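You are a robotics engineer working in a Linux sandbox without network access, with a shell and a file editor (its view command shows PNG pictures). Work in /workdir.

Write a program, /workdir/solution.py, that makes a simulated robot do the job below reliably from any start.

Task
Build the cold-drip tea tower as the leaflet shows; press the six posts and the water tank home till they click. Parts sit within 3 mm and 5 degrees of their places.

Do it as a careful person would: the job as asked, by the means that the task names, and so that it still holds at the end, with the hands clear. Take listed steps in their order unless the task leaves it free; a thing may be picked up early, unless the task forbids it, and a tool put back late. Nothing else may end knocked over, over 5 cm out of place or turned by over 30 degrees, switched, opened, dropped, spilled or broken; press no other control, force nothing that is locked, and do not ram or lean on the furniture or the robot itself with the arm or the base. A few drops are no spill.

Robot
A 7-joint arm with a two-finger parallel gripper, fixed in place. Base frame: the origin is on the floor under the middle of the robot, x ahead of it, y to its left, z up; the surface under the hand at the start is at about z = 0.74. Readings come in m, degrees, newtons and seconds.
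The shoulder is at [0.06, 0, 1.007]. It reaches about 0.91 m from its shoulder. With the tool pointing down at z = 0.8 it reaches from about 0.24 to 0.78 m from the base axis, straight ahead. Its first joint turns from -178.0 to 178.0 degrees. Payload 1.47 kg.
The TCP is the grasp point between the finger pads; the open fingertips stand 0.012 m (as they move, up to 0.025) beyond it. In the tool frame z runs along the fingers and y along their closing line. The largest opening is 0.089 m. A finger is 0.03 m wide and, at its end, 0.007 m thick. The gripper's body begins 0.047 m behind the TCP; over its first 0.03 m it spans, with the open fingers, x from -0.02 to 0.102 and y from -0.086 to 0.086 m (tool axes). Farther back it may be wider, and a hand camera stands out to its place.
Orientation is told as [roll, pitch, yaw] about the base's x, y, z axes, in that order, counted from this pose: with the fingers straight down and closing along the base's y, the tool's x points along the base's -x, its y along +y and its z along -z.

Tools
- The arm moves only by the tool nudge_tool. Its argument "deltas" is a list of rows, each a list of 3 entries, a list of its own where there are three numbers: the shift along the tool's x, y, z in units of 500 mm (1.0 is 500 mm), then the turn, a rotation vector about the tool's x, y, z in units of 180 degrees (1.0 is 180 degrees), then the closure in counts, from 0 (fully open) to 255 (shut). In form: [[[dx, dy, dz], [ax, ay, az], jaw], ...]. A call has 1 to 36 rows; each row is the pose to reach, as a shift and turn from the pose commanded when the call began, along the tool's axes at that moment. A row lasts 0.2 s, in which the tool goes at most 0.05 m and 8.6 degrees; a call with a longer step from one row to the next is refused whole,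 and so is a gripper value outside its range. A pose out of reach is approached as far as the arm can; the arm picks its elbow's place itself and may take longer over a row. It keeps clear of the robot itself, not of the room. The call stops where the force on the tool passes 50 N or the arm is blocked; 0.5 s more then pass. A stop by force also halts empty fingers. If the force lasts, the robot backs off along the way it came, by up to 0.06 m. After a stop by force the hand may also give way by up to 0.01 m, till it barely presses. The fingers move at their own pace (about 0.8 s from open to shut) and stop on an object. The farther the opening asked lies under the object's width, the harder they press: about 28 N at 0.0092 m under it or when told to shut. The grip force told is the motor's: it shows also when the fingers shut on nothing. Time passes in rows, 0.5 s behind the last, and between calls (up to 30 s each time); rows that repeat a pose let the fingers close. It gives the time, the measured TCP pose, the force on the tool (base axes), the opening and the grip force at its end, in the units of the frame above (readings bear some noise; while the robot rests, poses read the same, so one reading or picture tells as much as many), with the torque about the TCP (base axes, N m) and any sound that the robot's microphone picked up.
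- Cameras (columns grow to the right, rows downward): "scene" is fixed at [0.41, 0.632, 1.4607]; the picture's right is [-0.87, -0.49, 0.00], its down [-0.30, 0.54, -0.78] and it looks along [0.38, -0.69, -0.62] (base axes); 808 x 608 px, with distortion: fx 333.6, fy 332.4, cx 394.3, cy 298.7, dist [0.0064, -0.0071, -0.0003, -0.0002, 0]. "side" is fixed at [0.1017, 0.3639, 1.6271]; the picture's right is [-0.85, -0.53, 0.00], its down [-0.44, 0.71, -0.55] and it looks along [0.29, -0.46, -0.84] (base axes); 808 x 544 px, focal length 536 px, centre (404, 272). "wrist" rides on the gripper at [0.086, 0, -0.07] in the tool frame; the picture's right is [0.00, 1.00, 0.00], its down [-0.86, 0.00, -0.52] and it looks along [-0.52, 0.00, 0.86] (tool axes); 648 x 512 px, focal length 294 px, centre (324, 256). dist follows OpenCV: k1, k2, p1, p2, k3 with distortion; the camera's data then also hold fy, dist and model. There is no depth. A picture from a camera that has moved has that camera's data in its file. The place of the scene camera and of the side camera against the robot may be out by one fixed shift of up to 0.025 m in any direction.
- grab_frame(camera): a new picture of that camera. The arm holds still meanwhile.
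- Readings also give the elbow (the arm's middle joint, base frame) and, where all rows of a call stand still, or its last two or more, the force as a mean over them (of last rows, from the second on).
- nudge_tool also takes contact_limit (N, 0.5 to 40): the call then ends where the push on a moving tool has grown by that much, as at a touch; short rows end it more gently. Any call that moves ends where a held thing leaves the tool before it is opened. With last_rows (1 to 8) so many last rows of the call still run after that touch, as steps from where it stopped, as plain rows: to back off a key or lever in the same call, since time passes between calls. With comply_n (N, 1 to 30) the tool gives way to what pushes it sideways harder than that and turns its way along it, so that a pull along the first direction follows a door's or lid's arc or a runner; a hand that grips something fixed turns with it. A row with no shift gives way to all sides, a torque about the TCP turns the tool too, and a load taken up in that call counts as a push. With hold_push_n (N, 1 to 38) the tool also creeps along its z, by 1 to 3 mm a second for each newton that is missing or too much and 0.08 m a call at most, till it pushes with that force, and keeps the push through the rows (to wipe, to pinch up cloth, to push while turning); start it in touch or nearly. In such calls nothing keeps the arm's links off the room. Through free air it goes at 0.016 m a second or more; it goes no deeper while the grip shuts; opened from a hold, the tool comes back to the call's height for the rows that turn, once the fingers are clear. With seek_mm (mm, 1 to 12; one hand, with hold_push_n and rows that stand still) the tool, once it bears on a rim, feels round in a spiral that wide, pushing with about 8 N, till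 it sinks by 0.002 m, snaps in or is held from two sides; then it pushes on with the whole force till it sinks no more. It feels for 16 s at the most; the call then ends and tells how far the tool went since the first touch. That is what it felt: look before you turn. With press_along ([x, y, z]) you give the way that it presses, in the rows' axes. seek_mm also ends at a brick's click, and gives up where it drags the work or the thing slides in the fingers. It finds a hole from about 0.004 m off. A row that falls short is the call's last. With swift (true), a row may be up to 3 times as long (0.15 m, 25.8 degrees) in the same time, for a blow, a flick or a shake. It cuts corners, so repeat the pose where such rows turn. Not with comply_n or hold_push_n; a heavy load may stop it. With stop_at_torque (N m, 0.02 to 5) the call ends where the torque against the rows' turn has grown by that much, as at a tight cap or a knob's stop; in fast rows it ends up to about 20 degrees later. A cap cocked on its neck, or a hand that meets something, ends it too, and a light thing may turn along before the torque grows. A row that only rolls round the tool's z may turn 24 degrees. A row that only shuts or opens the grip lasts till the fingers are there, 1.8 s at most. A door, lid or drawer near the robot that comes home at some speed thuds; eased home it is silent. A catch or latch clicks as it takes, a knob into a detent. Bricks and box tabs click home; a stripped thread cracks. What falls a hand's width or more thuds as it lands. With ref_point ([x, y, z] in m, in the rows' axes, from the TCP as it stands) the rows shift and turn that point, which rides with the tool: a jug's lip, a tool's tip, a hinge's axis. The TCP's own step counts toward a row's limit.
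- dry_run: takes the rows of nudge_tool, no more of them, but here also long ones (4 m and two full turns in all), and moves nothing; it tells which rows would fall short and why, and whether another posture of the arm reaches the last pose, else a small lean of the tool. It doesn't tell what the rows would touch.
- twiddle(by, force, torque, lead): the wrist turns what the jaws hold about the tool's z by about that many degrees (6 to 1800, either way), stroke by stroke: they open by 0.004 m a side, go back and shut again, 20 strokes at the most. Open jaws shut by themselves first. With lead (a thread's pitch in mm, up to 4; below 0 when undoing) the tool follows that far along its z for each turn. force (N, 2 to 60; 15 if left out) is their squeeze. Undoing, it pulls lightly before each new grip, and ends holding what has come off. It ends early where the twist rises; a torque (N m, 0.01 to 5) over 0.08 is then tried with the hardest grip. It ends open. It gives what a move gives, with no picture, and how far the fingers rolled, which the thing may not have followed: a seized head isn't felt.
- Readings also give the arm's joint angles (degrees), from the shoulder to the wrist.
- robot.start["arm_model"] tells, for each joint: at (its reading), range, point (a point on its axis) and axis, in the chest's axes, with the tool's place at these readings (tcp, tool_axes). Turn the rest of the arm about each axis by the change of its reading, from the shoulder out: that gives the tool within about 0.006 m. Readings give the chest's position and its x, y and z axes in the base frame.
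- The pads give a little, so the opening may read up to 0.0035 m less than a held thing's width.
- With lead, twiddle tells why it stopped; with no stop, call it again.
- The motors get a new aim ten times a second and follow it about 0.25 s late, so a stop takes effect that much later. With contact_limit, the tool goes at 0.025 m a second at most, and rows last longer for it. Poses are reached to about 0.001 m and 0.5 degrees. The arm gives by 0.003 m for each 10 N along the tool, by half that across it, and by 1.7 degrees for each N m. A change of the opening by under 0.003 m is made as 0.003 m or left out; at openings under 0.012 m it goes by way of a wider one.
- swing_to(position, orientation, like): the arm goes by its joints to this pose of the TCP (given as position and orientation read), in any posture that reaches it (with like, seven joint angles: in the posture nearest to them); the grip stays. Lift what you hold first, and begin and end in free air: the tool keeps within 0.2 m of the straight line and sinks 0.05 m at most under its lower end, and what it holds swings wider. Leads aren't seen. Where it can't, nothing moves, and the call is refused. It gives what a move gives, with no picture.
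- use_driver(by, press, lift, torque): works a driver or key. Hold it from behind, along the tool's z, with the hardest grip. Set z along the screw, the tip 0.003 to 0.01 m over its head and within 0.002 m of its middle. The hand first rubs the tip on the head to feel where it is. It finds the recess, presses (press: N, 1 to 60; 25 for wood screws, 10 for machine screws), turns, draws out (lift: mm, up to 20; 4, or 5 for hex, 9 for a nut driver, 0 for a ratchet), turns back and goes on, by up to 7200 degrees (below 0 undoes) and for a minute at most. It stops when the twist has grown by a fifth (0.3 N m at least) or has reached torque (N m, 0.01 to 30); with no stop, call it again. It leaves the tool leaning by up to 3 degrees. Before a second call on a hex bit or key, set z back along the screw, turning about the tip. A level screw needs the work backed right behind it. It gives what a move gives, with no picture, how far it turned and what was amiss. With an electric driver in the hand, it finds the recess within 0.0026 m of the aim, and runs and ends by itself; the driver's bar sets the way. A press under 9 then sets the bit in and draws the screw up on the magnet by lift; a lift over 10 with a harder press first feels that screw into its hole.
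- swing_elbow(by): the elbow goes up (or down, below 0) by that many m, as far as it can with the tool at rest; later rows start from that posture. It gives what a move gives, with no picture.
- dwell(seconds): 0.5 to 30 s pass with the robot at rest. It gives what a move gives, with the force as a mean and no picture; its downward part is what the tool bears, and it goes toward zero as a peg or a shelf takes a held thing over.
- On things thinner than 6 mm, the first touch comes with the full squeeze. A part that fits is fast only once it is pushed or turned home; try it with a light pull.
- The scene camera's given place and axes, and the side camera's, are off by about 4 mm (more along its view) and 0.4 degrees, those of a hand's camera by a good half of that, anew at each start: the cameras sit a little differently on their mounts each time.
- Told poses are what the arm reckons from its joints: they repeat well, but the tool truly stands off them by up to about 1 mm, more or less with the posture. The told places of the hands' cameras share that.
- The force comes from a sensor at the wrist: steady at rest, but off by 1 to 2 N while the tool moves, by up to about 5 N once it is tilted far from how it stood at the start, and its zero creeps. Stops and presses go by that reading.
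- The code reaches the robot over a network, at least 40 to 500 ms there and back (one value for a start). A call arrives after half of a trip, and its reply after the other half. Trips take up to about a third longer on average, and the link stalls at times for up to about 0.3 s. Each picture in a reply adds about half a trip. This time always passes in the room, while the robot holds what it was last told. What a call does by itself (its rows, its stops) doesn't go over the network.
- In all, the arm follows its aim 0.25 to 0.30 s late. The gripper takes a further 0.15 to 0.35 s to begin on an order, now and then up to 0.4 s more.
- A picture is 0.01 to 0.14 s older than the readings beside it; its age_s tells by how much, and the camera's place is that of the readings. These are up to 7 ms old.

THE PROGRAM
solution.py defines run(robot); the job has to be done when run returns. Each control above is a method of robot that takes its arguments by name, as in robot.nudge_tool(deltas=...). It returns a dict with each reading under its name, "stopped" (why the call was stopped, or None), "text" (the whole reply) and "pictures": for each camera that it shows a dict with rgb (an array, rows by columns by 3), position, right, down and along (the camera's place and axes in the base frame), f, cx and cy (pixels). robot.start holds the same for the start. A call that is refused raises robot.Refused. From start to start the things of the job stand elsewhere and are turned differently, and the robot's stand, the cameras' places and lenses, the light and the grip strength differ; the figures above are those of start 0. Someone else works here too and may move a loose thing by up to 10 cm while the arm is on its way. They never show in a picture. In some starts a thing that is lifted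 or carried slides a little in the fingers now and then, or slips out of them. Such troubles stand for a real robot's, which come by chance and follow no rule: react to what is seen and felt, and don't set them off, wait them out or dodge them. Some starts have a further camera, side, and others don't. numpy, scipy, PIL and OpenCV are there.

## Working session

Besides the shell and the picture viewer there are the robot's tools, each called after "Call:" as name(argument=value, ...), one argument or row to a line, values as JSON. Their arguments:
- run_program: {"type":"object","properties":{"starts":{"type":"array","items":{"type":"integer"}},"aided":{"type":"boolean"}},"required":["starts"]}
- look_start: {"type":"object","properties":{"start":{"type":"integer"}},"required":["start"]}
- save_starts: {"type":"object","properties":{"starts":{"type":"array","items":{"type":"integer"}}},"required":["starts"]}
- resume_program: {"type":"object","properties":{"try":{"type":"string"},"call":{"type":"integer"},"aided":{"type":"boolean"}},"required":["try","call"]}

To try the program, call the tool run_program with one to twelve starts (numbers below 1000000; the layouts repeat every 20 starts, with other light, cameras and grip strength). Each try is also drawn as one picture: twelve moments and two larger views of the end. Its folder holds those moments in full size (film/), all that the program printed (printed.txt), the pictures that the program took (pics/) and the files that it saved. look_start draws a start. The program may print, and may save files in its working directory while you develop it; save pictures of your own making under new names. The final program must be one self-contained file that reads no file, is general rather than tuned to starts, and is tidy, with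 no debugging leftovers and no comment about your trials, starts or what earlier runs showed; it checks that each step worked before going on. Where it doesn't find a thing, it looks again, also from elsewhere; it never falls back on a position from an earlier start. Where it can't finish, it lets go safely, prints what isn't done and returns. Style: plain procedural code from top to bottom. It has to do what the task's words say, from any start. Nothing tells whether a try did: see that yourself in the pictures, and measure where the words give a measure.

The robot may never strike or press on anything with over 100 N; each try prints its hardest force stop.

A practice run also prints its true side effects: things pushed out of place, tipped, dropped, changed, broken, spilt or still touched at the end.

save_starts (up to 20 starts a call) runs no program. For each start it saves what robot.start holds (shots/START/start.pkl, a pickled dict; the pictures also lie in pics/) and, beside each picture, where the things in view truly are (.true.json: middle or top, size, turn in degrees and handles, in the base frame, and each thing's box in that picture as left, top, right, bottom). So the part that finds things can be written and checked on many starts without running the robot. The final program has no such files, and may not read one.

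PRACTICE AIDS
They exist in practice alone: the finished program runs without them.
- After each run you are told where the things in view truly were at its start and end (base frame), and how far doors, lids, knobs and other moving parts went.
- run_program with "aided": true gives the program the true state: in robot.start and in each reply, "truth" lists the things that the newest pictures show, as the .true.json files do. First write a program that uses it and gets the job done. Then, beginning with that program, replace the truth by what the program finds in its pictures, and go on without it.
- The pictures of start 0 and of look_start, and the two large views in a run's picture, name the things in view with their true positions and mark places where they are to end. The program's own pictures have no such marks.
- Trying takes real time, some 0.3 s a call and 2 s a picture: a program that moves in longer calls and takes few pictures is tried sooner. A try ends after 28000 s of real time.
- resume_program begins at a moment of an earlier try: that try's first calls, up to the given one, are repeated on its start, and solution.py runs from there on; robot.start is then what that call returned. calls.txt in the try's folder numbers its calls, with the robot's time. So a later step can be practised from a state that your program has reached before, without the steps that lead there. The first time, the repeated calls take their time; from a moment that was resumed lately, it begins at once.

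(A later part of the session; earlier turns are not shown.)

```bash
cd /workdir && cat src/c_shapes.py src/d_sight.py
```

```text
# ---------------------------------------------------------------- the parts' shapes

# Turned parts: corners (radius, height) from the bottom up and back to the axis,
# and one letter per stretch between them for what it is made of.
SKINS = dict(o="oak", w="walnut", b="brass", a="amber", s="steel", u="blue", k="cork", h="white", d="dark", g="glass")
OUTLINES = {
    "foot": ([(0, 0), (86, 0), (86, 22), (27.4, 22), (27.4, 15), (0, 15)], "ooooo"),
    "carafe": ([(0, 0), (26.5, 0), (26.5, 45), (19.7, 61.5), (19.8, 72), (21, 78), (0, 78)], "gggkg-"),
    "thick post": ([(0, 0), (5.2, 0), (6, 3), (6, 10.2), (10.1, 10.2), (10.35, 13), (10.35, 105), (10.1, 108.2),
                    (3.4, 108.3), (3.4, 118.3), (1.8, 122), (0, 122)], "ooowwwwwbbb"),
    "thin post": ([(0, 0), (3.7, 0), (4.5, 3), (4.5, 10.2), (7.1, 10.2), (7.35, 13), (7.35, 89), (7.1, 92.2),
                   (3.4, 92.3), (3.4, 102.3), (1.8, 106), (0, 106)], "ooowwwwwbbb"),
    "amber glass": ([(0, 0), (13.8, 0), (13.8, 22.4), (26, 22.4), (26, 70), (23.2, 70), (23.2, 26.4), (11.6, 26), (0, 26)],
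                    "-aaaaaa-"),
    "infuser": ([(0, 0), (22.5, 0), (22.5, 35), (27, 35), (27, 47), (24.5, 47), (24.3, 38), (20.4, 38), (20.4, 3), (0, 3)],
                "sssssssss"),
    "dish": ([(0, 0), (23.7, 0), (23.7, 7.5), (26.9, 7.5), (26.8, 16.8), (2.8, 8.2), (0, 8.2)], "uuuuud"),
    "nozzle": ([(0, 0), (3, 0), (7, 9), (7, 21), (14.9, 21), (14.9, 42), (8.35, 42), (8.35, 28), (0, 28)], "bbbbbbbb"),
    "tank": ([(0, 0), (7.9, 0), (7.9, 12.5), (29, 21.8), (29.2, 63.8), (29.2, 70), (26.2, 70), (26.2, 23.2),
              (0, 14)], "ggggh---"),
    "lid": ([(0, 0), (25.3, 0), (25.3, 7.5), (29.4, 7.5), (29.4, 11.3), (7.3, 13), (8.8, 24.5), (7.5, 27), (0, 27)],
            "wwwwwbbb"),
    "knob": ([(0, 21), (4.7, 21), (4.7, 27), (0, 27)], "ddd"),
}
KNOB_POSE = pose((0, 0, 27)) @ pitch(90)  # on the nozzle
# Shelves: radius of the hub, and distance to the middle of an arm's round end.
SHELVES = {"large shelf": (33, 70), "small shelf": (26, 47)}
SHELF_HEIGHT, ARM_RADIUS = 15.0, 14.0
# Holes: distance from the axis, radius and the heights at which they show.
HOLES = {
    "foot": [(68, 6.35, [22])],
    "large shelf": [(0, 14.85, [0, 15]), (46, 4.8, [15]), (68, 4.2, [0, 15])],
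    "small shelf": [(0, 7.85, [0, 15]), (46, 4.25, [0, 15])],
}
CLEAR = ("carafe", "tank")
KEYED = (*HOLES, "nozzle")  # the parts that are not alike all round
FIELD_STEP, FIELD_MARGIN = 0.25, 25


def revolve(rows, count):
    """Copies of samples (each a few vectors) spread round the z axis."""
    rows = np.array(rows, float)
    turns = spin(np.arange(count) * 360 / count)[:, None, :3, :3]
    return (rows @ np.swapaxes(turns, -1, -2)).reshape(-1, *rows.shape[1:])


def ring_count(radius):
    return int(np.clip(1.6 * radius, 12, 72))


def lathe(corners, skins):
    """Samples and distance function of a turned piece.

    An edge sample is a point, the edge's direction and the normals of the two faces that meet there;
    only where the surface is smooth, and shows as an outline, are these two nearly equal.
    A face sample is a point, its normal, and comes with a skin.
    """
    corners = np.insert(np.array(corners, float), 1, 0, axis=1)
    ways = unit(np.diff(corners, axis=0))
    normals = np.cross((0, 1, 0), ways)
    edges, faces, face_skins = [], [], []
    for k, skin in enumerate(skins):
        start, end = corners[k:k + 2]
        if k and (skin != skins[k - 1] or ways[k] @ ways[k - 1] < 0.9):
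            edges.append(revolve([[start, (0, 1, 0), normals[k - 1], normals[k] / 2]], ring_count(start[0])))
        count = int(np.ceil(norm(end - start) / 4))
        for point in start + (end - start) * (np.arange(count)[:, None] + 0.5) / count:
            if skin != "-":
                faces.append(revolve([[point, normals[k]]], int(np.ceil(1.5 * point[0])) + 2))
                face_skins += [skin] * len(faces[-1])
                if abs(ways[k, 2]) > 0.3:
                    edges.append(revolve([[point, ways[k], *apply(spin(np.array([2.5, -2.5])), normals[k:k + 1])[:, 0]]], 72))
    low = -corners[:, 0].max() - FIELD_MARGIN, -FIELD_MARGIN
    size = np.array([-2 * low[0], corners[:, 2].max() + 2 * FIELD_MARGIN]) / FIELD_STEP
    section = np.vstack([corners[:, ::2], corners[::-1, ::2] * (-1, 1)])
    solid = cv2.fillPoly(np.zeros(size[::-1].astype(int), np.uint8), [np.int32(np.round((section - low) / FIELD_STEP))], 1)
    field = FIELD_STEP * (cv2.distanceTransform(1 - solid, cv2.DIST_L2, 0) - cv2.distanceTransform(solid, cv2.DIST_L2, 0))

    def distance(points):
        cells = (np.stack([norm(points[..., :2]), points[..., 2]], -1) - low) / FIELD_STEP
        inner = np.clip(cells, 0, size - 2)
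        return pick_pixels(field, inner) + FIELD_STEP * norm(cells - inner)

    return np.vstack(edges), np.vstack(faces), face_skins, distance


def shelf(hub, reach):
    """Samples and distance function of a three-armed shelf."""
    def flat_distance(points):
        radius = np.hypot(points[..., 0], points[..., 1])
        arm = radius[..., None] * heading((bearing(points) + 60) % 120 - 60)
        return np.minimum(radius - hub, np.hypot(np.maximum(arm[..., 0] - reach, 0), arm[..., 1]) - ARM_RADIUS)

    def distance(points):
        both = np.stack([flat_distance(points), np.abs(points[..., 2] - SHELF_HEIGHT / 2) - SHELF_HEIGHT / 2], -1)
        return norm(np.maximum(both, 0)) + np.minimum(both.max(-1), 0)

    rim = [(hub * way, way) for way in heading(np.arange(4.0, 120, 8))]
    rim += [((reach, 0, 0) + ARM_RADIUS * way, way) for way in heading(np.arange(-90.0, 91, 18))]
    rim += [((x, side * ARM_RADIUS, 0), (0, side, 0)) for x in range(reach - 4, 0, -4) for side in (1, -1)]
    rim = revolve(rim, 3)
    points, out = rim[flat_distance(rim[:, 0]) > -0.01].transpose(1, 0, 2)
    grid = np.mgrid[-90:90:4, -90:90:4, :1].reshape(3, -1).T
    grid = grid[flat_distance(grid) < -1]
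    edges, faces = [], []
    for height, way in ((0, -UP), (SHELF_HEIGHT, UP)):
        edges.append(np.stack([points + height * UP, np.cross(UP, out), out, way + 0 * out], 1))
        faces.append(np.stack([grid + height * UP, way + 0 * grid], 1))
        faces.append(np.stack([points + height * UP - 2 * way, out], 1))
    faces = np.vstack(faces)
    return np.vstack(edges), faces, ["o"] * len(faces), distance


def make_shape(kind):
    edges, faces, skins, distance = shelf(*SHELVES[kind]) if kind in SHELVES else lathe(*OUTLINES[kind])
    skins = np.array(skins)
    for offset, radius, heights in HOLES.get(kind, []):
        for height in heights:
            ring = revolve([[(radius, 0, height), (0, 1, 0), UP if height else -UP, (-1, 0, 0)]], 24)
            ring[:, 0, 0] += offset
            edges = np.vstack([edges, revolve(ring, 3 if offset else 1)])
        for way in heading(np.array([0.0, 120, 240])):
            skins[norm((faces[:, 0] - offset * way)[:, :2]) < radius] = "d" if offset else "g"
    if kind == "nozzle":
        knob_edges, knob_faces, knob_skins, knob_distance = lathe(*OUTLINES["knob"])
        body_distance = distance
        edges = np.vstack([edges, carry(KNOB_POSE, knob_edges)])
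        faces = np.vstack([faces, carry(KNOB_POSE, knob_faces)])
        skins = np.append(skins, knob_skins)

        def distance(points):
            return np.minimum(body_distance(points), knob_distance(apply(inv(KNOB_POSE), points)))

    middle = UP * faces[:, 0, 2].mean()
    chance = np.random.default_rng(0)
    order = chance.permutation(len(faces))
    return SimpleNamespace(edges=chance.permutation(edges), faces=faces[order], distance=distance, middle=middle,
                           skins=np.array([list(SKINS).index(s) for s in skins[order]]),
                           radius=norm(edges[:, 0] - middle).max())


def carry(T, samples):
    """Samples (a point and some directions each) moved by a pose."""
    moved = samples @ T[:3, :3].T
    moved[:, 0] += T[:3, 3]
    return moved


SHAPES = {kind: make_shape(kind) for kind in (*OUTLINES, *SHELVES)}


def make_part(kind, T):
    """A part; once it is built in, its place is its pose in the foot's frame."""
    return SimpleNamespace(kind=kind, shape=SHAPES[kind], pose=T, place=None, score=0.0)


def middle_of(part):
    return apply(part.pose, part.shape.middle[None])[0]


def surface_of(part, count=None):
    return apply(part.pose, part.shape.faces[:count, 0])


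def distance_to(parts, points, limit=5.0):
    """Distance from points to the nearest of the parts, up to a limit."""
    nearest = np.full(points.shape[:-1], limit)
    for part in parts:
        near = norm(points - middle_of(part)) < part.shape.radius + limit
        if near.any():
            nearest[near] = np.minimum(nearest[near], part.shape.distance(apply(inv(part.pose), points[near])))
    return nearest


def fingertip(opening):
    """How far the fingertips stand beyond the TCP."""
    return np.sqrt(55.0 ** 2 - (opening / 2 - 9.0) ** 2) - 30.0


def hand_balls(opening):
    """The hand as balls (x, y, z, radius) in the tool frame."""
    y, z = opening / 2, fingertip(opening)
    half = [(x, y + out, z - back, 2) for x in np.linspace(-13, 13, 5) for out in (2, 5.5) for back in (2, 7)]
    half += [(x, y + out, z - back, 4) for x in (-11, -4, 4, 11) for out in (4, 12) for back in (13, 21, 29, 37, 45)]
    half += [(0, y + 11, z - 52, 12), (0, y + 21, z - 61, 12), (0, y + 32, z - 72, 12), (0, (y + 30) / 2, (z - 110) / 2, 12)]
    half += [(3.5, out, height, 24) for out in (10, 30) for height in (-68, -95, -125)]
    half += [(97, 9, -82, 19)]
    whole = [(-42, 0, -100, 24), (55, 0, -110, 12), (75, 0, -98, 12), (0, 0, -165, 40), (0, -38, -168, 18), (0, 0, -205, 40)]
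    return np.vstack([half, np.multiply(half, (1, -1, 1, 1)), whole])


# ---------------------------------------------------------------- pictures and fitting

def make_view(picture, opening):
    """What the fitting needs of a wrist picture."""
    told = pose(1000 * np.array(picture["position"]))
    told[:3, :3] = Rotation.from_matrix(np.transpose([picture[k] for k in ("right", "down", "along")])).as_matrix()
    image = cv2.GaussianBlur(picture["rgb"].astype(np.float32), (0, 0), 0.7)
    level = 32 * (cv2.GaussianBlur(image.mean(2), (0, 0), 5)[..., None] + 40)
    across, down = cv2.Scharr(image, -1, 1, 0) / level, cv2.Scharr(image, -1, 0, 1) / level
    slopes = np.dstack([(across ** 2 - down ** 2).sum(2), (2 * across * down).sum(2)])
    view = SimpleNamespace(told=told, tool=told @ inv(WRIST_CAMERA), image=np.float16(image), slopes=slopes, kept={},
                           focal=picture["f"], centre=np.array([picture["cx"], picture["cy"]]) - 0.5,
                           open=np.pad(np.ones_like(picture["rgb"][4:-4, 4:-4, 0]), 4))
    view.grain = np.median(np.sqrt(norm(slopes)))
    balls = hand_balls(opening)
    pixels, depths = project(view, apply(view.tool, balls[:, :3]))
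    for pixel, depth, radius in zip(pixels, depths, balls[:, 3]):
        if depth > 2 * radius:
            cv2.circle(view.open, tuple(int(c) for c in pixel), int(view.focal * (radius + 1) / depth), 0, -1)
    return view


def camera_of(view):
    return view.told @ S.mount_error


def project(view, points):
    """Pixels and depths of points."""
    camera = camera_of(view)
    local = (points - camera[:3, 3]) @ camera[:3, :3]
    depths = local[..., 2]
    return view.centre + view.focal * local[..., :2] / np.maximum(depths, 1)[..., None], depths


def pick_pixels(image, pixels):
    """The image's values at pixels; beyond its border, those at the border."""
    column = np.clip(pixels[..., 0] + 0.5, 0, image.shape[1] - 1).astype(int)
    return image[np.clip(pixels[..., 1] + 0.5, 0, image.shape[0] - 1).astype(int), column]


def in_sight(view, points):
    """Which points lie in the picture and clear of the hand."""
    pixels, depths = project(view, points)
    return (depths > 20) & (pick_pixels(view.open, pixels) > 0)


def unhidden(view, points, screens):
    """Which points the camera sees past the given parts."""
    rays = unit(camera_of(view)[:3, 3] - points)
    steps = np.cumsum(np.linspace(1.5, 11, 36))
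    screens = [part for part in screens if part.kind not in CLEAR]
    return in_sight(view, points) & (distance_to(screens, points[:, None] + steps[:, None] * rays[:, None]).min(1) > -0.6)


def eye_in(poses, view):
    """The camera's place in the frame of each pose."""
    return (inv(poses) @ camera_of(view))[..., :3, 3]


def facing_edges(view, kind, poses):
    """Which of a part's edge samples are on its outline, or on a side that faces the camera."""
    points, _, one, other = SHAPES[kind].edges.transpose(1, 0, 2)
    first, second = (eye_in(poses, view) @ normals.T > dot(points, normals) for normals in (one, other))
    return np.where(dot(one, other) > 0.995, first != second, first | second | (kind in CLEAR))


def visible_edges(view, parts, screens):
    """Points and directions of the parts' edges and outlines that show in the view."""
    edges = np.vstack([carry(part.pose, part.shape.edges[facing_edges(view, part.kind, part.pose), :2]) for part in parts])
    return edges[unhidden(view, edges[:, 0], parts + screens)]


def match_edges(view, edges, spread):
    """For each edge sample: the pixel offset of the likeliest edge in the picture, its weight (0 to 1),
    and how the sample's own offset grows as it shifts in the room."""
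    pixels, depths = project(view, edges[:, 0])
    along = unit(project(view, edges[:, 0] + 0.1 * edges[:, 1])[0] - pixels)
    normal = along[:, ::-1] * (1, -1)
    steps = np.arange(-2 * spread - 1, 2 * spread + 1.1, 0.5)
    line = np.float32(pixels[:, None] + steps[:, None] * normal[:, None])
    slopes = cv2.remap(view.slopes, line, None, cv2.INTER_CUBIC)
    double = np.stack([normal[:, 0] ** 2 - normal[:, 1] ** 2, 2 * normal[:, 0] * normal[:, 1]], -1)
    strength = np.sqrt(np.maximum(dot(slopes, double[:, None]), 0))
    before, peak, after = strength[:, :-2], strength[:, 1:-1], strength[:, 2:]
    offsets = steps[1:-1] + 0.25 * (before - after) / np.minimum(before - 2 * peak + after, -1e-9)
    weights = (peak > np.maximum(before, after)) * peak ** 2 / (peak ** 2 + (3 * view.grain) ** 2)
    weights = weights * np.exp(-0.5 * (offsets / spread) ** 2)
    best = np.arange(len(edges)), (weights * peak ** 0.5).argmax(1)
    pull = np.column_stack([view.focal * normal, -dot(normal, pixels - view.centre)]) / depths[:, None]
    return np.where(weights[best] > 0, offsets[best], 0), weights[best], pull @ camera_of(view)[:3, :3].T


def levers(frame, points, pull):
    """How the offsets grow with a shift along, and a turn about, each of the frame's axes."""
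    return np.hstack([pull @ frame[:3, :3], np.radians(np.cross(points - frame[:3, 3], pull)) @ frame[:3, :3]])


def refine(parts, views, frame, play, spreads=(3, 2, 1.4, 1, 0.7), screens=(), mount_play=1e-4):
    """Moves the parts as one till their edges lie on those in the views, and tells how well they do (0 to 1).

    play says how far they may be off along and about the frame's axes, mount_play the same for the camera's mount.
    """
    stiffness = 1 / np.append(play, mount_play * np.ones(6)) ** 2
    total, fit = np.zeros(12), 0.0
    for spread in spreads:
        shown = [(view, visible_edges(view, parts, list(screens))) for view in views]
        shown = [(view, edges) for view, edges in shown if len(edges)]
        if sum(len(edges) for _, edges in shown) < 15:
            return 0.0
        for _ in range(2):
            rows, offsets, weights = [], [], []
            for view, edges in shown:
                offset, weight, pull = match_edges(view, edges, spread)
                rows.append(np.hstack([levers(frame, edges[:, 0], pull), -levers(camera_of(view), edges[:, 0], pull)]))
                offsets.append(offset)
                weights.append(weight)
            rows, offsets, weights = np.vstack(rows), np.hstack(offsets), np.hstack(weights)
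            weighted = rows.T * weights / spread ** 2
            step = np.linalg.solve(weighted @ rows + np.diag(stiffness), weighted @ offsets - stiffness * total)
            total += step
            shift = frame @ pose(step[:3], step[3:6]) @ inv(frame)
            S.mount_error = S.mount_error @ pose(step[6:9], step[9:])
            for part in parts:
                part.pose = shift @ part.pose
            shown = [(view, carry(shift, edges)) for view, edges in shown]
            fit = weights.mean()
    return fit
```

```bash
cd /workdir && cat src/e_find.py src/f_room.py; cat src/x_swing.py; ls; ls runs | tail -30
```

```text
# ---------------------------------------------------------------- finding the parts

# Colour of each skin against the bench's green, as (warmth, purpleness, brightness): middle and spread.
TONES = dict(oak=((0.70, 0.07, -0.15), (0.10, 0.05, 0.30)), walnut=((0.60, 0.22, -0.80), (0.18, 0.07, 0.30)),
             brass=((1.20, -0.50, -0.30), (0.40, 0.22, 0.70)), amber=((0.90, 0.17, -0.50), (0.25, 0.09, 0.18)),
             steel=((0.03, 0.21, -0.25), (0.05, 0.04, 0.30)), blue=((-0.60, 0.48, -0.35), (0.25, 0.14, 0.50)),
             cork=((0.60, 0.08, -0.15), (0.18, 0.05, 0.22)), white=((0.06, 0.20, 0.50), (0.05, 0.05, 0.15)),
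             dark=((0.50, 0.10, -1.40), (0.80, 0.40, 0.45)), glass=((0.00, 0.11, 0.08), (0.05, 0.035, 0.20)),
             bench=((0.00, 0.00, -0.15), (0.03, 0.025, 0.50)))
MARKS = {"foot": "oak", "large shelf": "oak", "small shelf": "oak", "thick post": "walnut", "thin post": "walnut",
         "lid": "walnut", "carafe": "cork", "amber glass": "amber", "infuser": "steel", "dish": "blue",
         "nozzle": "brass", "tank": "white"}
TILE, REACH = 60, 930


def tones_of(view):
    red, green, blue = np.log(view.image + np.float32(4), dtype=np.float32).transpose(2, 0, 1)
    return np.dstack([red - blue, red + blue - 2 * green, green])


def learn_green(views):
    """The bench's colour: the commonest of the greens."""
    tones = np.vstack([tones_of(view)[::4, ::4][view.open[::4, ::4] > 0] for view in views])
    tones = tones[(tones[:, 1] < -0.12) & (np.abs(tones[:, 0]) < 0.3)]
    if len(tones) < 2000:
        raise Trouble("the bench is not in sight")
    S.green = np.median(tones, 0)
    S.green = np.median(tones[norm((tones - S.green)[:, :2]) < 0.05], 0)


def likeness(view, skin):
    """How much each pixel looks like the skin (0 to 255); the hand and the border look like nothing."""
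    if skin not in view.kept:
        tones = tones_of(view) - np.float32(S.green)
        bench = norm(tones[..., :2]) < 0.04
        if bench.mean() > 0.05:
            tones[..., 2] -= np.median(tones[bench, 2])
        middle, spread = np.float32(TONES[skin])
        off = cv2.transform(((tones - middle) / spread) ** 2, np.full((1, 3), 0.2))
        view.kept[skin] = np.uint8(255 / (1 + off * off * off)) * view.open
    return view.kept[skin]


def bench_spots(centre, count, step):
    """A square grid of points on the bench."""
    steps = (np.arange(count) - (count - 1) / 2) * step
    return np.stack(np.meshgrid(centre[0] + steps, centre[1] + steps, [S.table], indexing="ij"), -1)[:, :, 0]


def top_view(views, skin, spots, height):
    """The mean likeness to a skin over the views, at a height above each spot."""
    total, seen = np.zeros((2,) + spots.shape[:-1])
    for view in views:
        points = spots + height * UP
        sees = in_sight(view, points)
        total += sees * pick_pixels(likeness(view, skin), project(view, points)[0])
        seen += sees
    return total / 255 / np.maximum(seen, 1)


def attitudes(kind, any_way):
    """Ways in which a part can rest on the bench, or lean on something, as poses over the origin."""
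    shape = SHAPES[kind]
    step = np.degrees(8 / shape.radius)
    if kind in HOLES:
        flips = (0, 180) if kind == "large shelf" else (0,)
        turns = np.vstack([pitch(flip) @ spin(np.arange(0, 120, step)) for flip in flips])
        if any_way:
            turns = np.vstack([turns] + [pose(turn=15 * way) @ turns for way in heading(np.arange(0.0, 360, 45))])
    else:
        tilts = np.arange(181.0)
        heights = -apply(pitch(tilts) @ spin(90), shape.edges[:, 0] - shape.middle)[..., 2].min(1)
        tilts = tilts[::15] if any_way else tilts[heights == ndimage.minimum_filter1d(heights, 9)]
        counts = [max(1, int(360 * np.sin(np.radians(tilt)) / step)) for tilt in tilts]
        turns = np.vstack([spin(np.arange(count) * 360 / count) @ pitch(tilt) for tilt, count in zip(tilts, counts)]) @ spin(90)
    poses = turns @ pose(-shape.middle)
    poses[:, 2, 3] -= apply(poses, shape.edges[:, 0])[..., 2].min(1)
    return poses


def edge_likeness(view, slack):
    """How much of an edge lies within slack pixels (0 to 255), in a layer for each of eight directions."""
    if slack not in view.kept:
        square = np.maximum(view.slopes @ np.float32(heading(np.arange(0.0, 360, 45))[:, :2].T), 0)
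        layers = cv2.dilate(np.uint8(255 * square / (square + (4 * view.grain) ** 2)), np.ones((2 * slack + 1,) * 2))
        view.kept[slack] = np.ascontiguousarray(layers.transpose(2, 0, 1) * view.open)
    return view.kept[slack]


def layers_of(view, starts, ends):
    """The layer for the direction that each edge has in the view."""
    return np.round(bearing(project(view, ends)[0] - project(view, starts)[0]) / 22.5 + 4).astype(int) % 8


def some_of(samples, usable):
    """Up to 32 usable samples for each pose, and which of the 32 are real."""
    order = np.argsort(~usable, axis=1, kind="stable")[:, :32]
    return samples[order], np.take_along_axis(usable, order, 1)


def sweep(view, image, points, real, shifts, layers=0):
    """The image's mean (0 to 1) over the real points of each pose, for each shift of that pose."""
    def index(pixels):
        return np.round(pixels).astype(int) @ (1, image.shape[-1])

    moves = index(project(view, points[0, 0] + shifts)[0] - project(view, points[0, 0])[0])
    places = np.where(real, index(project(view, points)[0]) + layers * view.open.size, -image.size)
    totals = image.take(places[..., None] + moves, mode="clip").sum(1, np.uint16)
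    return totals / (255 * np.maximum(real.sum(1, keepdims=True), 4))


def colour_scores(kind, poses, shifts, views):
    """How well the part's colours, and their absence round it, match the views: a score per pose and shift."""
    shape = SHAPES[kind]
    shares = np.bincount(shape.skins[(shape.skins != list(SKINS).index("d")) | (kind == "knob")]) ** 0.3
    scores = 0
    for skin in np.flatnonzero(shares):
        points, normals = shape.faces[np.flatnonzero(shape.skins == skin)[:250]].transpose(1, 0, 2)
        outer = dot(points[:, :2], normals[:, :2]) > -1
        for view in views:
            image = likeness(view, list(SKINS.values())[skin])
            sight = unit(eye_in(poses, view))
            facing = sight @ normals.T
            within, real = some_of(points, (facing > 0.1) | (kind in CLEAR))
            scores = scores + shares[skin] * sweep(view, image, apply(poses, within), real, shifts)
            beyond, real = some_of(points + 6 * normals, (np.abs(facing) < 0.3) & outer)
            real &= shape.distance(beyond + np.linspace(-1, 1, 6)[:, None, None, None] * shape.radius * sight[:, None]).min(0) > 2
            scores = scores - 0.7 * shares[skin] * sweep(view, image, apply(poses, beyond), real, shifts)
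    return np.maximum(scores, 0) / shares.sum() / len(views)


def edge_scores(kind, poses, shifts, views):
    """How well the part's edges match the views: a score per pose and shift."""
    scores = 0
    for view in views:
        edges, real = some_of(SHAPES[kind].edges, facing_edges(view, kind, poses))
        points = apply(poses, edges[:, :, 0])
        layers = layers_of(view, points, apply(poses, edges[:, :, 0] + edges[:, :, 1]))
        slack = int(project(view, points[0, 0])[1] < 350)
        scores = scores + sweep(view, edge_likeness(view, slack), points, real, shifts, layers)
    return scores / len(views)


def best_views(views, point, radius, count):
    """The nearest views that show the space round a point."""
    probes = point + radius * np.vstack([0 * UP, heading(np.arange(0.0, 360, 45))])
    shown = np.array([in_sight(view, probes).mean() for view in views])
    costs = np.array([norm(camera_of(view)[:3, 3] - point) for view in views]) / (shown + 0.01) ** 2
    return [views[k] for k in np.argsort(costs)[:count] if shown[k] > 0.6]


def tilt_of(T):
    return angle_between(T[..., :3, 2], UP)


def turn_to_knob(nozzle, views):
    """Turns the nozzle about its axis to where the views show its knob."""
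    turns = nozzle.pose @ spin(np.arange(0.0, 360, 4))
    shifts = np.mgrid[-1:2:2, -1:2:2, -1:2:2].reshape(3, -1).T
    scores = colour_scores("knob", turns @ KNOB_POSE, shifts, views) * edge_scores("knob", turns @ KNOB_POSE, shifts, views)
    nozzle.pose = turns[scores.max(1).argmax()]


def settle_on(part, views, screens):
    """Refines a loose part's pose and tells how well its edges fit."""
    def play(tilt):
        return 6, 6, 6, tilt, tilt, 6 if part.kind in KEYED else 0.01

    refine([part], views, part.pose @ pose(part.shape.middle), play(8), (5, 3, 2, 1.4), screens)
    if part.kind == "nozzle":
        turn_to_knob(part, views)
    level = min(tilt_of(part.pose), 180 - tilt_of(part.pose)) < 4
    if level:
        part.pose = levelled(part.pose, middle_of(part))
    return refine([part], views, part.pose @ pose(part.shape.middle), play(0.01 if level else 8), (2, 1.4, 1, 0.7), screens)


def levelled(T, pivot):
    """The pose turned about a point so that its z axis is plumb."""
    return pose(pivot) @ pose(turn=np.degrees(np.cross(T[:3, 2], UP * np.sign(T[2, 2])))) @ pose(-pivot) @ T


def rate(part, views, screens):
    """Refines a guessed part and gives it a score from its edges and colours."""
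    views = best_views(views, middle_of(part), part.shape.radius, 6)
    part.score = 0.0
    if views:
        edges = settle_on(part, views, screens)
        colours = colour_scores(part.kind, part.pose[None], np.zeros((1, 3)), views)[0, 0]
        sunk = max(0, S.table - apply(part.pose, part.shape.edges[:, 0])[:, 2].min() - 4)
        part.score = np.sqrt(edges * colours) * min(1, 0.6 + 0.2 * len(views)) - 0.02 * sunk
        part.score *= 1 - 0.04 * (tilt_of(part.pose) > 150)
    return part.score


def overlaps(part, others, share=0.15):
    def inside(a, b):
        return (distance_to([b], surface_of(a, 300)) < 1).mean() > share

    return any(inside(part, other) or inside(other, part) for other in others)


def search(kind, views, known, centre, radius, any_way=False):
    """The likeliest poses of a kind of part within a radius of a point, as scored parts, the best first."""
    spots = bench_spots(centre, 10 * (2 * radius // TILE + 1), TILE / 10)
    marked = np.max([top_view(views, MARKS[kind], spots, height) for height in (10, 30, 65)], 0)
    marked = ndimage.uniform_filter((marked > 0.3) * 1.0, 16)[5::10, 5::10] > 0.01
    bench = ndimage.uniform_filter(top_view(views, "bench", spots, 0), 34)[5::10, 5::10] > 0.1
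    tiles = spots[5::10, 5::10][marked & bench]
    poses = attitudes(kind, any_way)
    shifts = np.mgrid[-28:32:4, -28:32:4, :17:8].reshape(3, -1).T
    guesses = []
    for tile in tiles[norm((tiles - centre)[:, :2]) < radius]:
        chosen = best_views(views, tile + 30 * UP, 30, 4)
        if chosen:
            scores = colour_scores(kind, pose(tile) @ poses, shifts, chosen)
            if scores.max() > 0.15:
                scores = np.sqrt(scores * edge_scores(kind, pose(tile) @ poses, shifts, chosen)) - 0.002 * shifts[:, 2]
                scores *= scores == ndimage.maximum_filter(scores.reshape(-1, 15, 15, 3), (1, 9, 9, 5)).reshape(scores.shape)
                for best in {scores[0].argmax(), *np.argsort(-scores, None)[:8]}:
                    turn, shift = divmod(best, len(shifts))
                    guesses.append((scores[turn, shift], make_part(kind, pose(tile + shifts[shift]) @ poses[turn])))
    tried, found = [], []
    guesses.sort(key=lambda guess: -guess[0])
    for _, part in guesses:
        beside = [axis for middle, axis in tried if norm(middle - middle_of(part)) < 25]
        if len(beside) < (5 if radius == REACH else 12) and all(angle_between(axis, part.pose[:3, 2]) > 10 for axis in beside) and not overlaps(part, known, 0.35):
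            tried.append((middle_of(part), part.pose[:3, 2]))
            if rate(part, views, known) > 0.1 and not overlaps(part, known):
                found.append(part)
            if len(tried) >= (30 if "post" in kind else 16):
                break
    return sorted(found, key=lambda part: -part.score)


# ---------------------------------------------------------------- free space

CELL, LEVELS = 8, 42
MAST = np.array([-100.0, 190.0])  # the upright of the robot's own stand
BLOCKED = 100  # costs from here on mean that something would be touched


def map_clutter(views, parts):
    """Maps what else stands on the bench: space is free where the bench or one of the parts shows behind it."""
    spots = bench_spots(S.shoulder, 2 * (REACH + 100) // CELL, CELL)
    heights = np.full(spots.shape[:2], LEVELS)
    bare = np.minimum(*(distance_to(parts, spots + height * UP, 20.0) for height in (8, 28))) < 14
    for view in views:
        free = cv2.erode(np.uint8(likeness(view, "bench") > 100), np.ones((3, 3)))
        bare |= pick_pixels(free, project(view, spots)[0]) > 0
        for part in parts:
            pixels, depths = project(view, surface_of(part))
            for pixel, depth in zip(pixels[depths > 100].astype(int).tolist(), depths[depths > 100]):
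                cv2.circle(free, pixel, int(5 * view.focal / depth + 2), 1, -1)
        free *= view.open
        for level in range(LEVELS):
            left = heights > level
            clear = pick_pixels(free, project(view, spots[left] + level * CELL * UP)[0])
            heights[left] = np.where(clear, level, heights[left])
    heights = ndimage.grey_opening(np.maximum(heights, 2 * ~bare), 2)
    bench = ndimage.binary_opening(heights == 0, iterations=3)
    middle = len(heights) / 2
    on_the_way = [middle + share * (np.indices(heights.shape) - middle) for share in np.arange(0.2, 1, 0.04)]
    beyond_edge = np.any([bench[tuple(cells.astype(int))] for cells in on_the_way], 0)
    solid = np.arange(LEVELS + 10) < (heights * beyond_edge)[..., None]
    S.clutter = CELL * (ndimage.distance_transform_edt(~solid) - ndimage.distance_transform_edt(solid) - 0.5)
    S.spots, S.room = spots, CELL * ndimage.distance_transform_edt(heights == 0)


def clutter_distance(points):
    if S.clutter is None:
        return np.full(points.shape[:-1], np.inf)
    cells = np.clip(np.round((points - S.spots[0, 0]) / CELL).astype(int), 0, np.array(S.clutter.shape) - 1)
    return S.clutter[cells[..., 0], cells[..., 1], cells[..., 2]]


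def crowding(points, radii, parts):
    """Cost of sets of balls for coming near the bench, the parts, the clutter and the robot's own uprights."""
    def gap_cost(distances):
        gap = np.clip((distances - radii).min(-1), 0, 30)
        return (6 - gap / 5) / (gap + 2) + BLOCKED * (gap < 0.5)

    column = norm(points[..., :2] - S.shoulder[:2]) - 75 + 10 * np.maximum(0, points[..., 2] - S.shoulder[2] - 100)
    cost = gap_cost(np.minimum(column, norm(points[..., :2] - MAST) - 50))
    cost += BLOCKED * ((points[..., 2] - radii).min(-1) < S.table + 0.5)
    cost += np.minimum(15 - (clutter_distance(points) - radii).min(-1), 60).clip(0) ** 2 / 60
    for part in parts:
        cost += gap_cost(distance_to([part], points, np.max(radii) + 30.0))
    return cost


def arm_cost(q, parts):
    """Cost of postures for how near the forearm and the wrist come to things."""
    _, pivots, axes = forward(q)
    elbow, wrist, flange = pivots[..., 3, :], pivots[..., 5, :], pivots[..., 6, :]
    points = [elbow, wrist, (wrist + flange) / 2] + [wrist - back * axes[..., 4, :] for back in (70, 140, 210, 280)]
    return crowding(np.stack(points, -2), np.array([70, 60, 55, 52, 52, 52, 55]), parts)


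def hand_cost(tools, opening, parts, margin=0, held=None):
    """Cost of tool poses for how near the hand, and a held part, come to things."""
    balls = hand_balls(opening)
    if held:
        balls = np.vstack([balls, np.insert(apply(S.grip, held.shape.faces[:200, 0]), 3, 1, axis=1)])
    return crowding(apply(tools, balls[:, :3]), balls[:, 3] + margin, parts)


def others_than(*some):
    return [part for part in S.parts if not any(part is one for one in some)]


def sight_cost(tools, point, parts):
    """1 for each tool pose from which the parts hide a point from the hand's camera, else 0."""
    rays = unit((tools @ WRIST_CAMERA)[:, None, :3, 3] - point)
    screens = [part for part in parts if part.kind not in CLEAR]
    return 1.0 * (distance_to(screens, point + np.arange(8, 200, 4)[:, None] * rays).min(1) < 1)


import pickle
def run(robot):
    S.robot, S.held, S.parts, S.clutter, S.clicked = robot, None, [], None, False
    S.mount_error, S.table = np.eye(4), 740.0
    learn_arm(pickle.load(open('/workdir/shots/0/start.pkl','rb'))); note(robot.start); S.jaw=143
    rng=np.random.default_rng(1); out=[]
    move(pose(150*UP)@S.tool)
    travel(np.array([20,-5,0,110,0,50,0.]))
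    lo=np.array([-20,-20,-15,80,-150,-60,-150]); hi=np.array([70,15,15,145,150,60,150])
    while len(out)<300:
        q=S.q+rng.uniform(-1,1,7)*(15,10,5,15,60,60,100)
        q=np.clip(q,lo,hi)
        ps=split([S.q,q],3); T=forward(ps)[0]
        if T[:,2,3].min()<1030 or norm(T[:,:2,3]).max()>720 or hand_cost(T,54,[],20).max()>50: continue
        q0=S.q
        try: swing(q); ok=1
        except robot.Refused: ok=0
        except Trouble: ok=2
        out.append((q0,q,ok,S.q,S.opening))
        pickle.dump(out,open('sw.pkl','wb'))
a.py
a2.py
a3.py
a4.py
a5.py
a6.py
base.py
build.sh
cal4.pkl
cg0.pkl
cg1.pkl
col.pkl
crops.py
dev.py
exp_assemble0.py
found20.pkl
found21.pkl
found22.pkl
found23.pkl
found24.pkl
found25.pkl
found26.pkl
found27.pkl
found28.pkl
found29.pkl
found30.pkl
found31.pkl
found32.pkl
found33.pkl
found34.pkl
found35.pkl
found36.pkl
found37.pkl
found38.pkl
found39.pkl
g.py
geo.py
gt.pkl
hand.pkl
hand.py
hand2.pkl
m1.py
m2.py
m3.py
main.py
meas.py
mont.py
o1.txt
o2.txt
p4.pkl
pics
resume.txt
runs
seat.pkl
shots
show.py
solution.py
src
start0
t1.py
t2.py
t3.py
t4.py
t5.py
t6.py
t7.py
t8.py
tab.py
v
010_start33
010_start34
010_start35
010_start36
010_start37
010_start38
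010_start39
011_start46
011_start50
012_start58
013_start40
013_start41
013_start42
013_start43
013_start44
013_start45
013_start47
013_start48
013_start49
013_start66
014_start49
015_start63
015_start65
015_start70
015_start72
015_start74
015_start77
016_start60
016_start61
017_start77
```

```bash
cd /workdir && grep -h REFUSED runs/*/log.txt | cut -c1-260 | head -20; sed -n 1,200p runs/015_start70/log.txt | cut -c1-220 | tail -60
```

```text
1930    REFUSED swing_to it found no way there; nothing moved
2016    REFUSED swing_to it found no way there; nothing moved
2017    REFUSED swing_to it found no way there; nothing moved
2018    REFUSED swing_to it found no way there; nothing moved
2019    REFUSED swing_to it found no way there; nothing moved
2020    REFUSED swing_to it found no way there; nothing moved
2021    REFUSED swing_to it found no way there; nothing moved
2021    REFUSED swing_to it found no way there; nothing moved
2022    REFUSED swing_to it found no way there; nothing moved
2023    REFUSED swing_to it found no way there; nothing moved
1624    REFUSED swing_to it found no way there; nothing moved
1625    REFUSED swing_to it found no way there; nothing moved
1626    REFUSED swing_to it found no way there; nothing moved
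1627    REFUSED swing_to it found no way there; nothing moved
1627    REFUSED swing_to it found no way there; nothing moved
1628    REFUSED swing_to it found no way there; nothing moved
1629    REFUSED swing_to it found no way there; nothing moved
1630    REFUSED swing_to it found no way there; nothing moved
1630    REFUSED swing_to it found no way there; nothing moved
1691    REFUSED swing_to it found no way there; nothing moved
1212    REFUSED swing_to it found no way there; nothing moved [ 71.   3.  -2. 133.  99. -55. -54.] [ 56.   6.  -1. 121.  67.   9.  18.] [ 440.  490. 1000.]
1212    REFUSED swing_to it found no way there; nothing moved [ 71.   3.  -2. 133.  99. -55. -54.] [ 56.   5.  -1. 119.  66.   9.  20.] [ 450.  490. 1040.]
1214    REFUSED swing_to it found no way there; nothing moved [ 70.  -1.  -2. 126. 105. -57. -65.] [ 60.   1.  -1. 117.  80. -15. -11.] [ 480.  440. 1120.]
1214 PRINT Trying again: there is no free way for the arm.
1221  grip v127 fits [6.6 6.4 5.  4.9 3.8] change [-0.5  0.3 -0.3] [-0.1  0.   0. ] ERR [ 1.6 -1.  -2.3] tilt 90/91
1224   approach [22] False off [ 0.1 -0.3 21.3] 0.2 F [0.6, 0.6, -0.7]
1235    #637 nudge_tool stop: stopped in row 5: the force on the tool changed by as much as was asked; the commanded pose now lies on the ro | heard None F [0.6, 0.6, 0.2] w 0.0512
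1235   approach [  8   2  -4 -10] True off [0.6 0.5 0.1] 0.2 F [0.6, 0.6, 0.2]
1237 == amber glass (call 639)
1241    TRUTH moved amber brewing glass [457. 275. 811.] [458. 275. 766.]
1249 inspect amber glass 0.50->0.55 moved 1.7 tilt 90 [455. 274. 765.] [128, 129] ERR [ 1.6 -1.3 -0.8] tilt 90/90
1250 plan amber glass cost 3.2 tilt 30 open 74 [ 67.  45.  -0. 140.  64. -61.   5.] 
1260   approach [20  6  0] False off [-0.5  0.4  0.3] 0.1 F [0.5, 0.6, 0.1]
1266  took: v130 fit 0.42/0.49 shift [ 0.5 -0.1 -0.3] w 51.7
1268    REFUSED swing_to it found no way there; nothing moved [ 71.   7.  -3. 137.  94. -53. -43.] [ 57.   8.  -1. 124.  64.   9.  24.] [430. 470. 960.]
1269    REFUSED swing_to it found no way there; nothing moved [ 71.   7.  -3. 137.  94. -53. -43.] [ 56.   8.  -1. 124.  64.   9.  24.] [430. 480. 960.]
1269    REFUSED swing_to it found no way there; nothing moved [ 71.   7.  -3. 137.  94. -53. -43.] [ 56.   8.  -1. 124.  64.   9.  24.] [430. 480. 960.]
1270    REFUSED swing_to it found no way there; nothing moved [ 71.   7.  -3. 137.  94. -53. -43.] [ 56.   8.  -1. 124.  64.   9.  24.] [430. 480. 960.]
1272    REFUSED swing_to it found no way there; nothing moved [ 71.   2.  -2. 132. 101. -54. -55.] [ 56.   5.  -1. 118.  66.   9.  20.] [ 450.  490. 1040.]
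1273    REFUSED swing_to it found no way there; nothing moved [ 71.   2.  -2. 132. 101. -54. -55.] [ 56.   6.  -1. 121.  68.   9.  17.] [ 440.  490. 1010.]
1273    REFUSED swing_to it found no way there; nothing moved [ 71.   2.  -2. 132. 101. -54. -55.] [ 56.   6.  -1. 121.  68.   9.  17.] [ 440.  490. 1010.]
1274    REFUSED swing_to it found no way there; nothing moved [ 71.   2.  -2. 132. 101. -54. -55.] [ 56.   6.  -1. 121.  68.   9.  17.] [ 440.  490. 1010.]
1275    REFUSED swing_to it found no way there; nothing moved [ 71.   2.  -2. 132. 101. -54. -55.] [ 56.   5.  -1. 118.  66.   9.  20.] [ 450.  490. 1050.]
1277    REFUSED swing_to it found no way there; nothing moved [ 70.  -1.  -2. 126. 107. -56. -67.] [ 60.   1.  -1. 117.  81. -15. -12.] [ 490.  440. 1120.]
1277 PRINT Trying again: there is no free way for the arm.
1282  grip v131 fits [5.7 5.9 4.1 3.8 5. ] change [-0.4  0.1 -0.2] [ 0.1  0.2 -0. ] ERR [ 1.4 -1.5 -1.5] tilt 90/91
1285   approach [22] False off [-0.1 -0.5 22.2] 0.3 F [0.6, 0.5, -0.7]
1293    #683 nudge_tool stop: stopped in row 4: the force on the tool changed by as much as was asked; the commanded pose now lies on the ro | heard None F [0.5, 0.7, 0.4] w 0.0517
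1293   approach [  8   2  -4 -10] True off [ 0.2  0.2 -0.2] 0.5 F [0.5, 0.7, 0.4]
1296 == amber glass (call 685)
1300    TRUTH moved amber brewing glass [459. 275. 811.] [459. 272. 766.]
1309 inspect amber glass 0.55->0.53 moved 2.7 tilt 89 [455. 271. 765.] [132, 133] ERR [ 1.2 -1.  -0.9] tilt 89/90
1310 plan amber glass cost 3.7 tilt 30 open 74 [ 66.  45.  -0. 140.  65. -61.   4.] 
1320   approach [20  6  0] False off [-0.7  0.7  0. ] 0.4 F [0.4, 0.7, 0.1]
1325  took: v134 fit 0.43/0.50 shift [ 0.7  0.2 -0.2] w 52.1
1327    REFUSED swing_to it found no way there; nothing moved [ 70.   7.  -2. 137.  93. -54. -43.] [ 56.   8.  -1. 124.  64.   9.  24.] [430. 470. 960.]
1328    REFUSED swing_to it found no way there; nothing moved [ 70.   7.  -2. 137.  93. -54. -43.] [ 56.   8.  -0. 124.  64.   9.  24.] [430. 470. 960.]
1329    REFUSED swing_to it found no way there; nothing moved [ 70.   7.  -2. 137.  93. -54. -43.] [ 56.   8.  -0. 124.  64.   9.  24.] [430. 470. 960.]
1330    REFUSED swing_to it found no way there; nothing moved [ 70.   7.  -2. 137.  93. -54. -43.] [ 56.   8.  -0. 124.  64.   9.  24.] [430. 470. 960.]
1331    REFUSED swing_to it found no way there; nothing moved [ 69.   3.  -1. 132. 100. -55. -55.] [ 55.   5.  -0. 119.  66.   9.  20.] [ 450.  490. 1040.]
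1332    REFUSED swing_to it found no way there; nothing moved [ 69.   3.  -1. 132. 100. -55. -55.] [ 55.   6.  -0. 121.  68.   9.  18.] [ 440.  480. 1000.]
1333    REFUSED swing_to it found no way there; nothing moved [ 69.   3.  -1. 132. 100. -55. -55.] [ 55.   6.  -0. 121.  68.   9.  18.] [ 440.  480. 1000.]
1333    REFUSED swing_to it found no way there; nothing moved [ 69.   3.  -1. 132. 100. -55. -55.] [ 55.   6.  -0. 121.  68.   9.  18.] [ 440.  480. 1000.]
1334    REFUSED swing_to it found no way there; nothing moved [ 69.   3.  -1. 132. 100. -55. -55.] [ 55.   5.  -0. 119.  66.   9.  20.] [ 450.  490. 1040.]
1336    REFUSED swing_to it found no way there; nothing moved [ 69.  -1.  -1. 126. 106. -57. -66.] [ 59.   1.  -1. 117.  81. -15. -12.] [ 490.  440. 1120.]
1336 PRINT Trying again: there is no free way for the arm.
1342  grip v135 fits [6.4 6.5 5.5 4.9 4. ] change [-0.7  0.2 -0.5] [-0.   0.2  0. ] ERR [ 1.5 -1.9 -1.7] tilt 90/90
1344   approach [22] False off [-0.1 -0.1 21.7] 0.2 F [0.7, 0.8, -0.5]
1354    #726 nudge_tool stop: stopped in row 5: the force on the tool changed by as much as was asked; the commanded pose now lies on the ro | heard None F [0.6, 0.9, 0.5] w 0.0521
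1354   approach [  8   2  -4 -10] True off [-0.4 -0.2 -0.8] 0.4 F [0.6, 0.9, 0.5]
1365    TRUTH moved amber brewing glass [459. 273. 811.] [460. 272. 766.]
1427  find_tower [  -0.3   -0.2   -0.4    0.     0.  -120. ]
1441 inspect small shelf 0.52->0.52 moved 0.6 tilt 0 [510. 179. 747.] [156, 157] ERR [ 1.  -0.8  0. ] tilt 0/0
1463 inspect thin post 0.55->0.58 moved 0.9 tilt 0 [120. 441. 799.] [158, 159] ERR [ 1.1 -0.7  0.2] tilt 0/0
1479 inspect thin post 0.50->0.57 moved 0.6 tilt 0 [ 88. 482. 800.] [160, 161] ERR [ 0.8 -0.9  0.3] tilt 0/0
1494 inspect thin post 0.51->0.57 moved 0.4 tilt 0 [ 55. 523. 800.] [162, 163] ERR [ 1.4 -0.2  0.3] tilt 0/0
1518 inspect tank 0.47->0.41 moved 0.6 tilt 90 [524. 192. 784.] [164, 165] ERR [ 1.5 -0.9 -0.4] tilt 90/90
1534 inspect amber glass 0.53->0.51 moved 0.5 tilt 92 [456. 271. 765.] [166, 167] ERR [ 0.7 -1.5 -1. ] tilt 92/90
1537 stock table 739.5 [-1.4 -0.  -3.6 -0.1  0.  -0.1] foot 0.72 caraf 0.42 large 0.68 thick 0.57 thick 0.51 thick 0.56 small 0.52 lid 0.68 thin  0.58 thin  0.57 thin  0.57 infus 0.60 nozzl 0.68 tank 0.41 dish 0.78 amber
1537 == amber glass (call 835)
```

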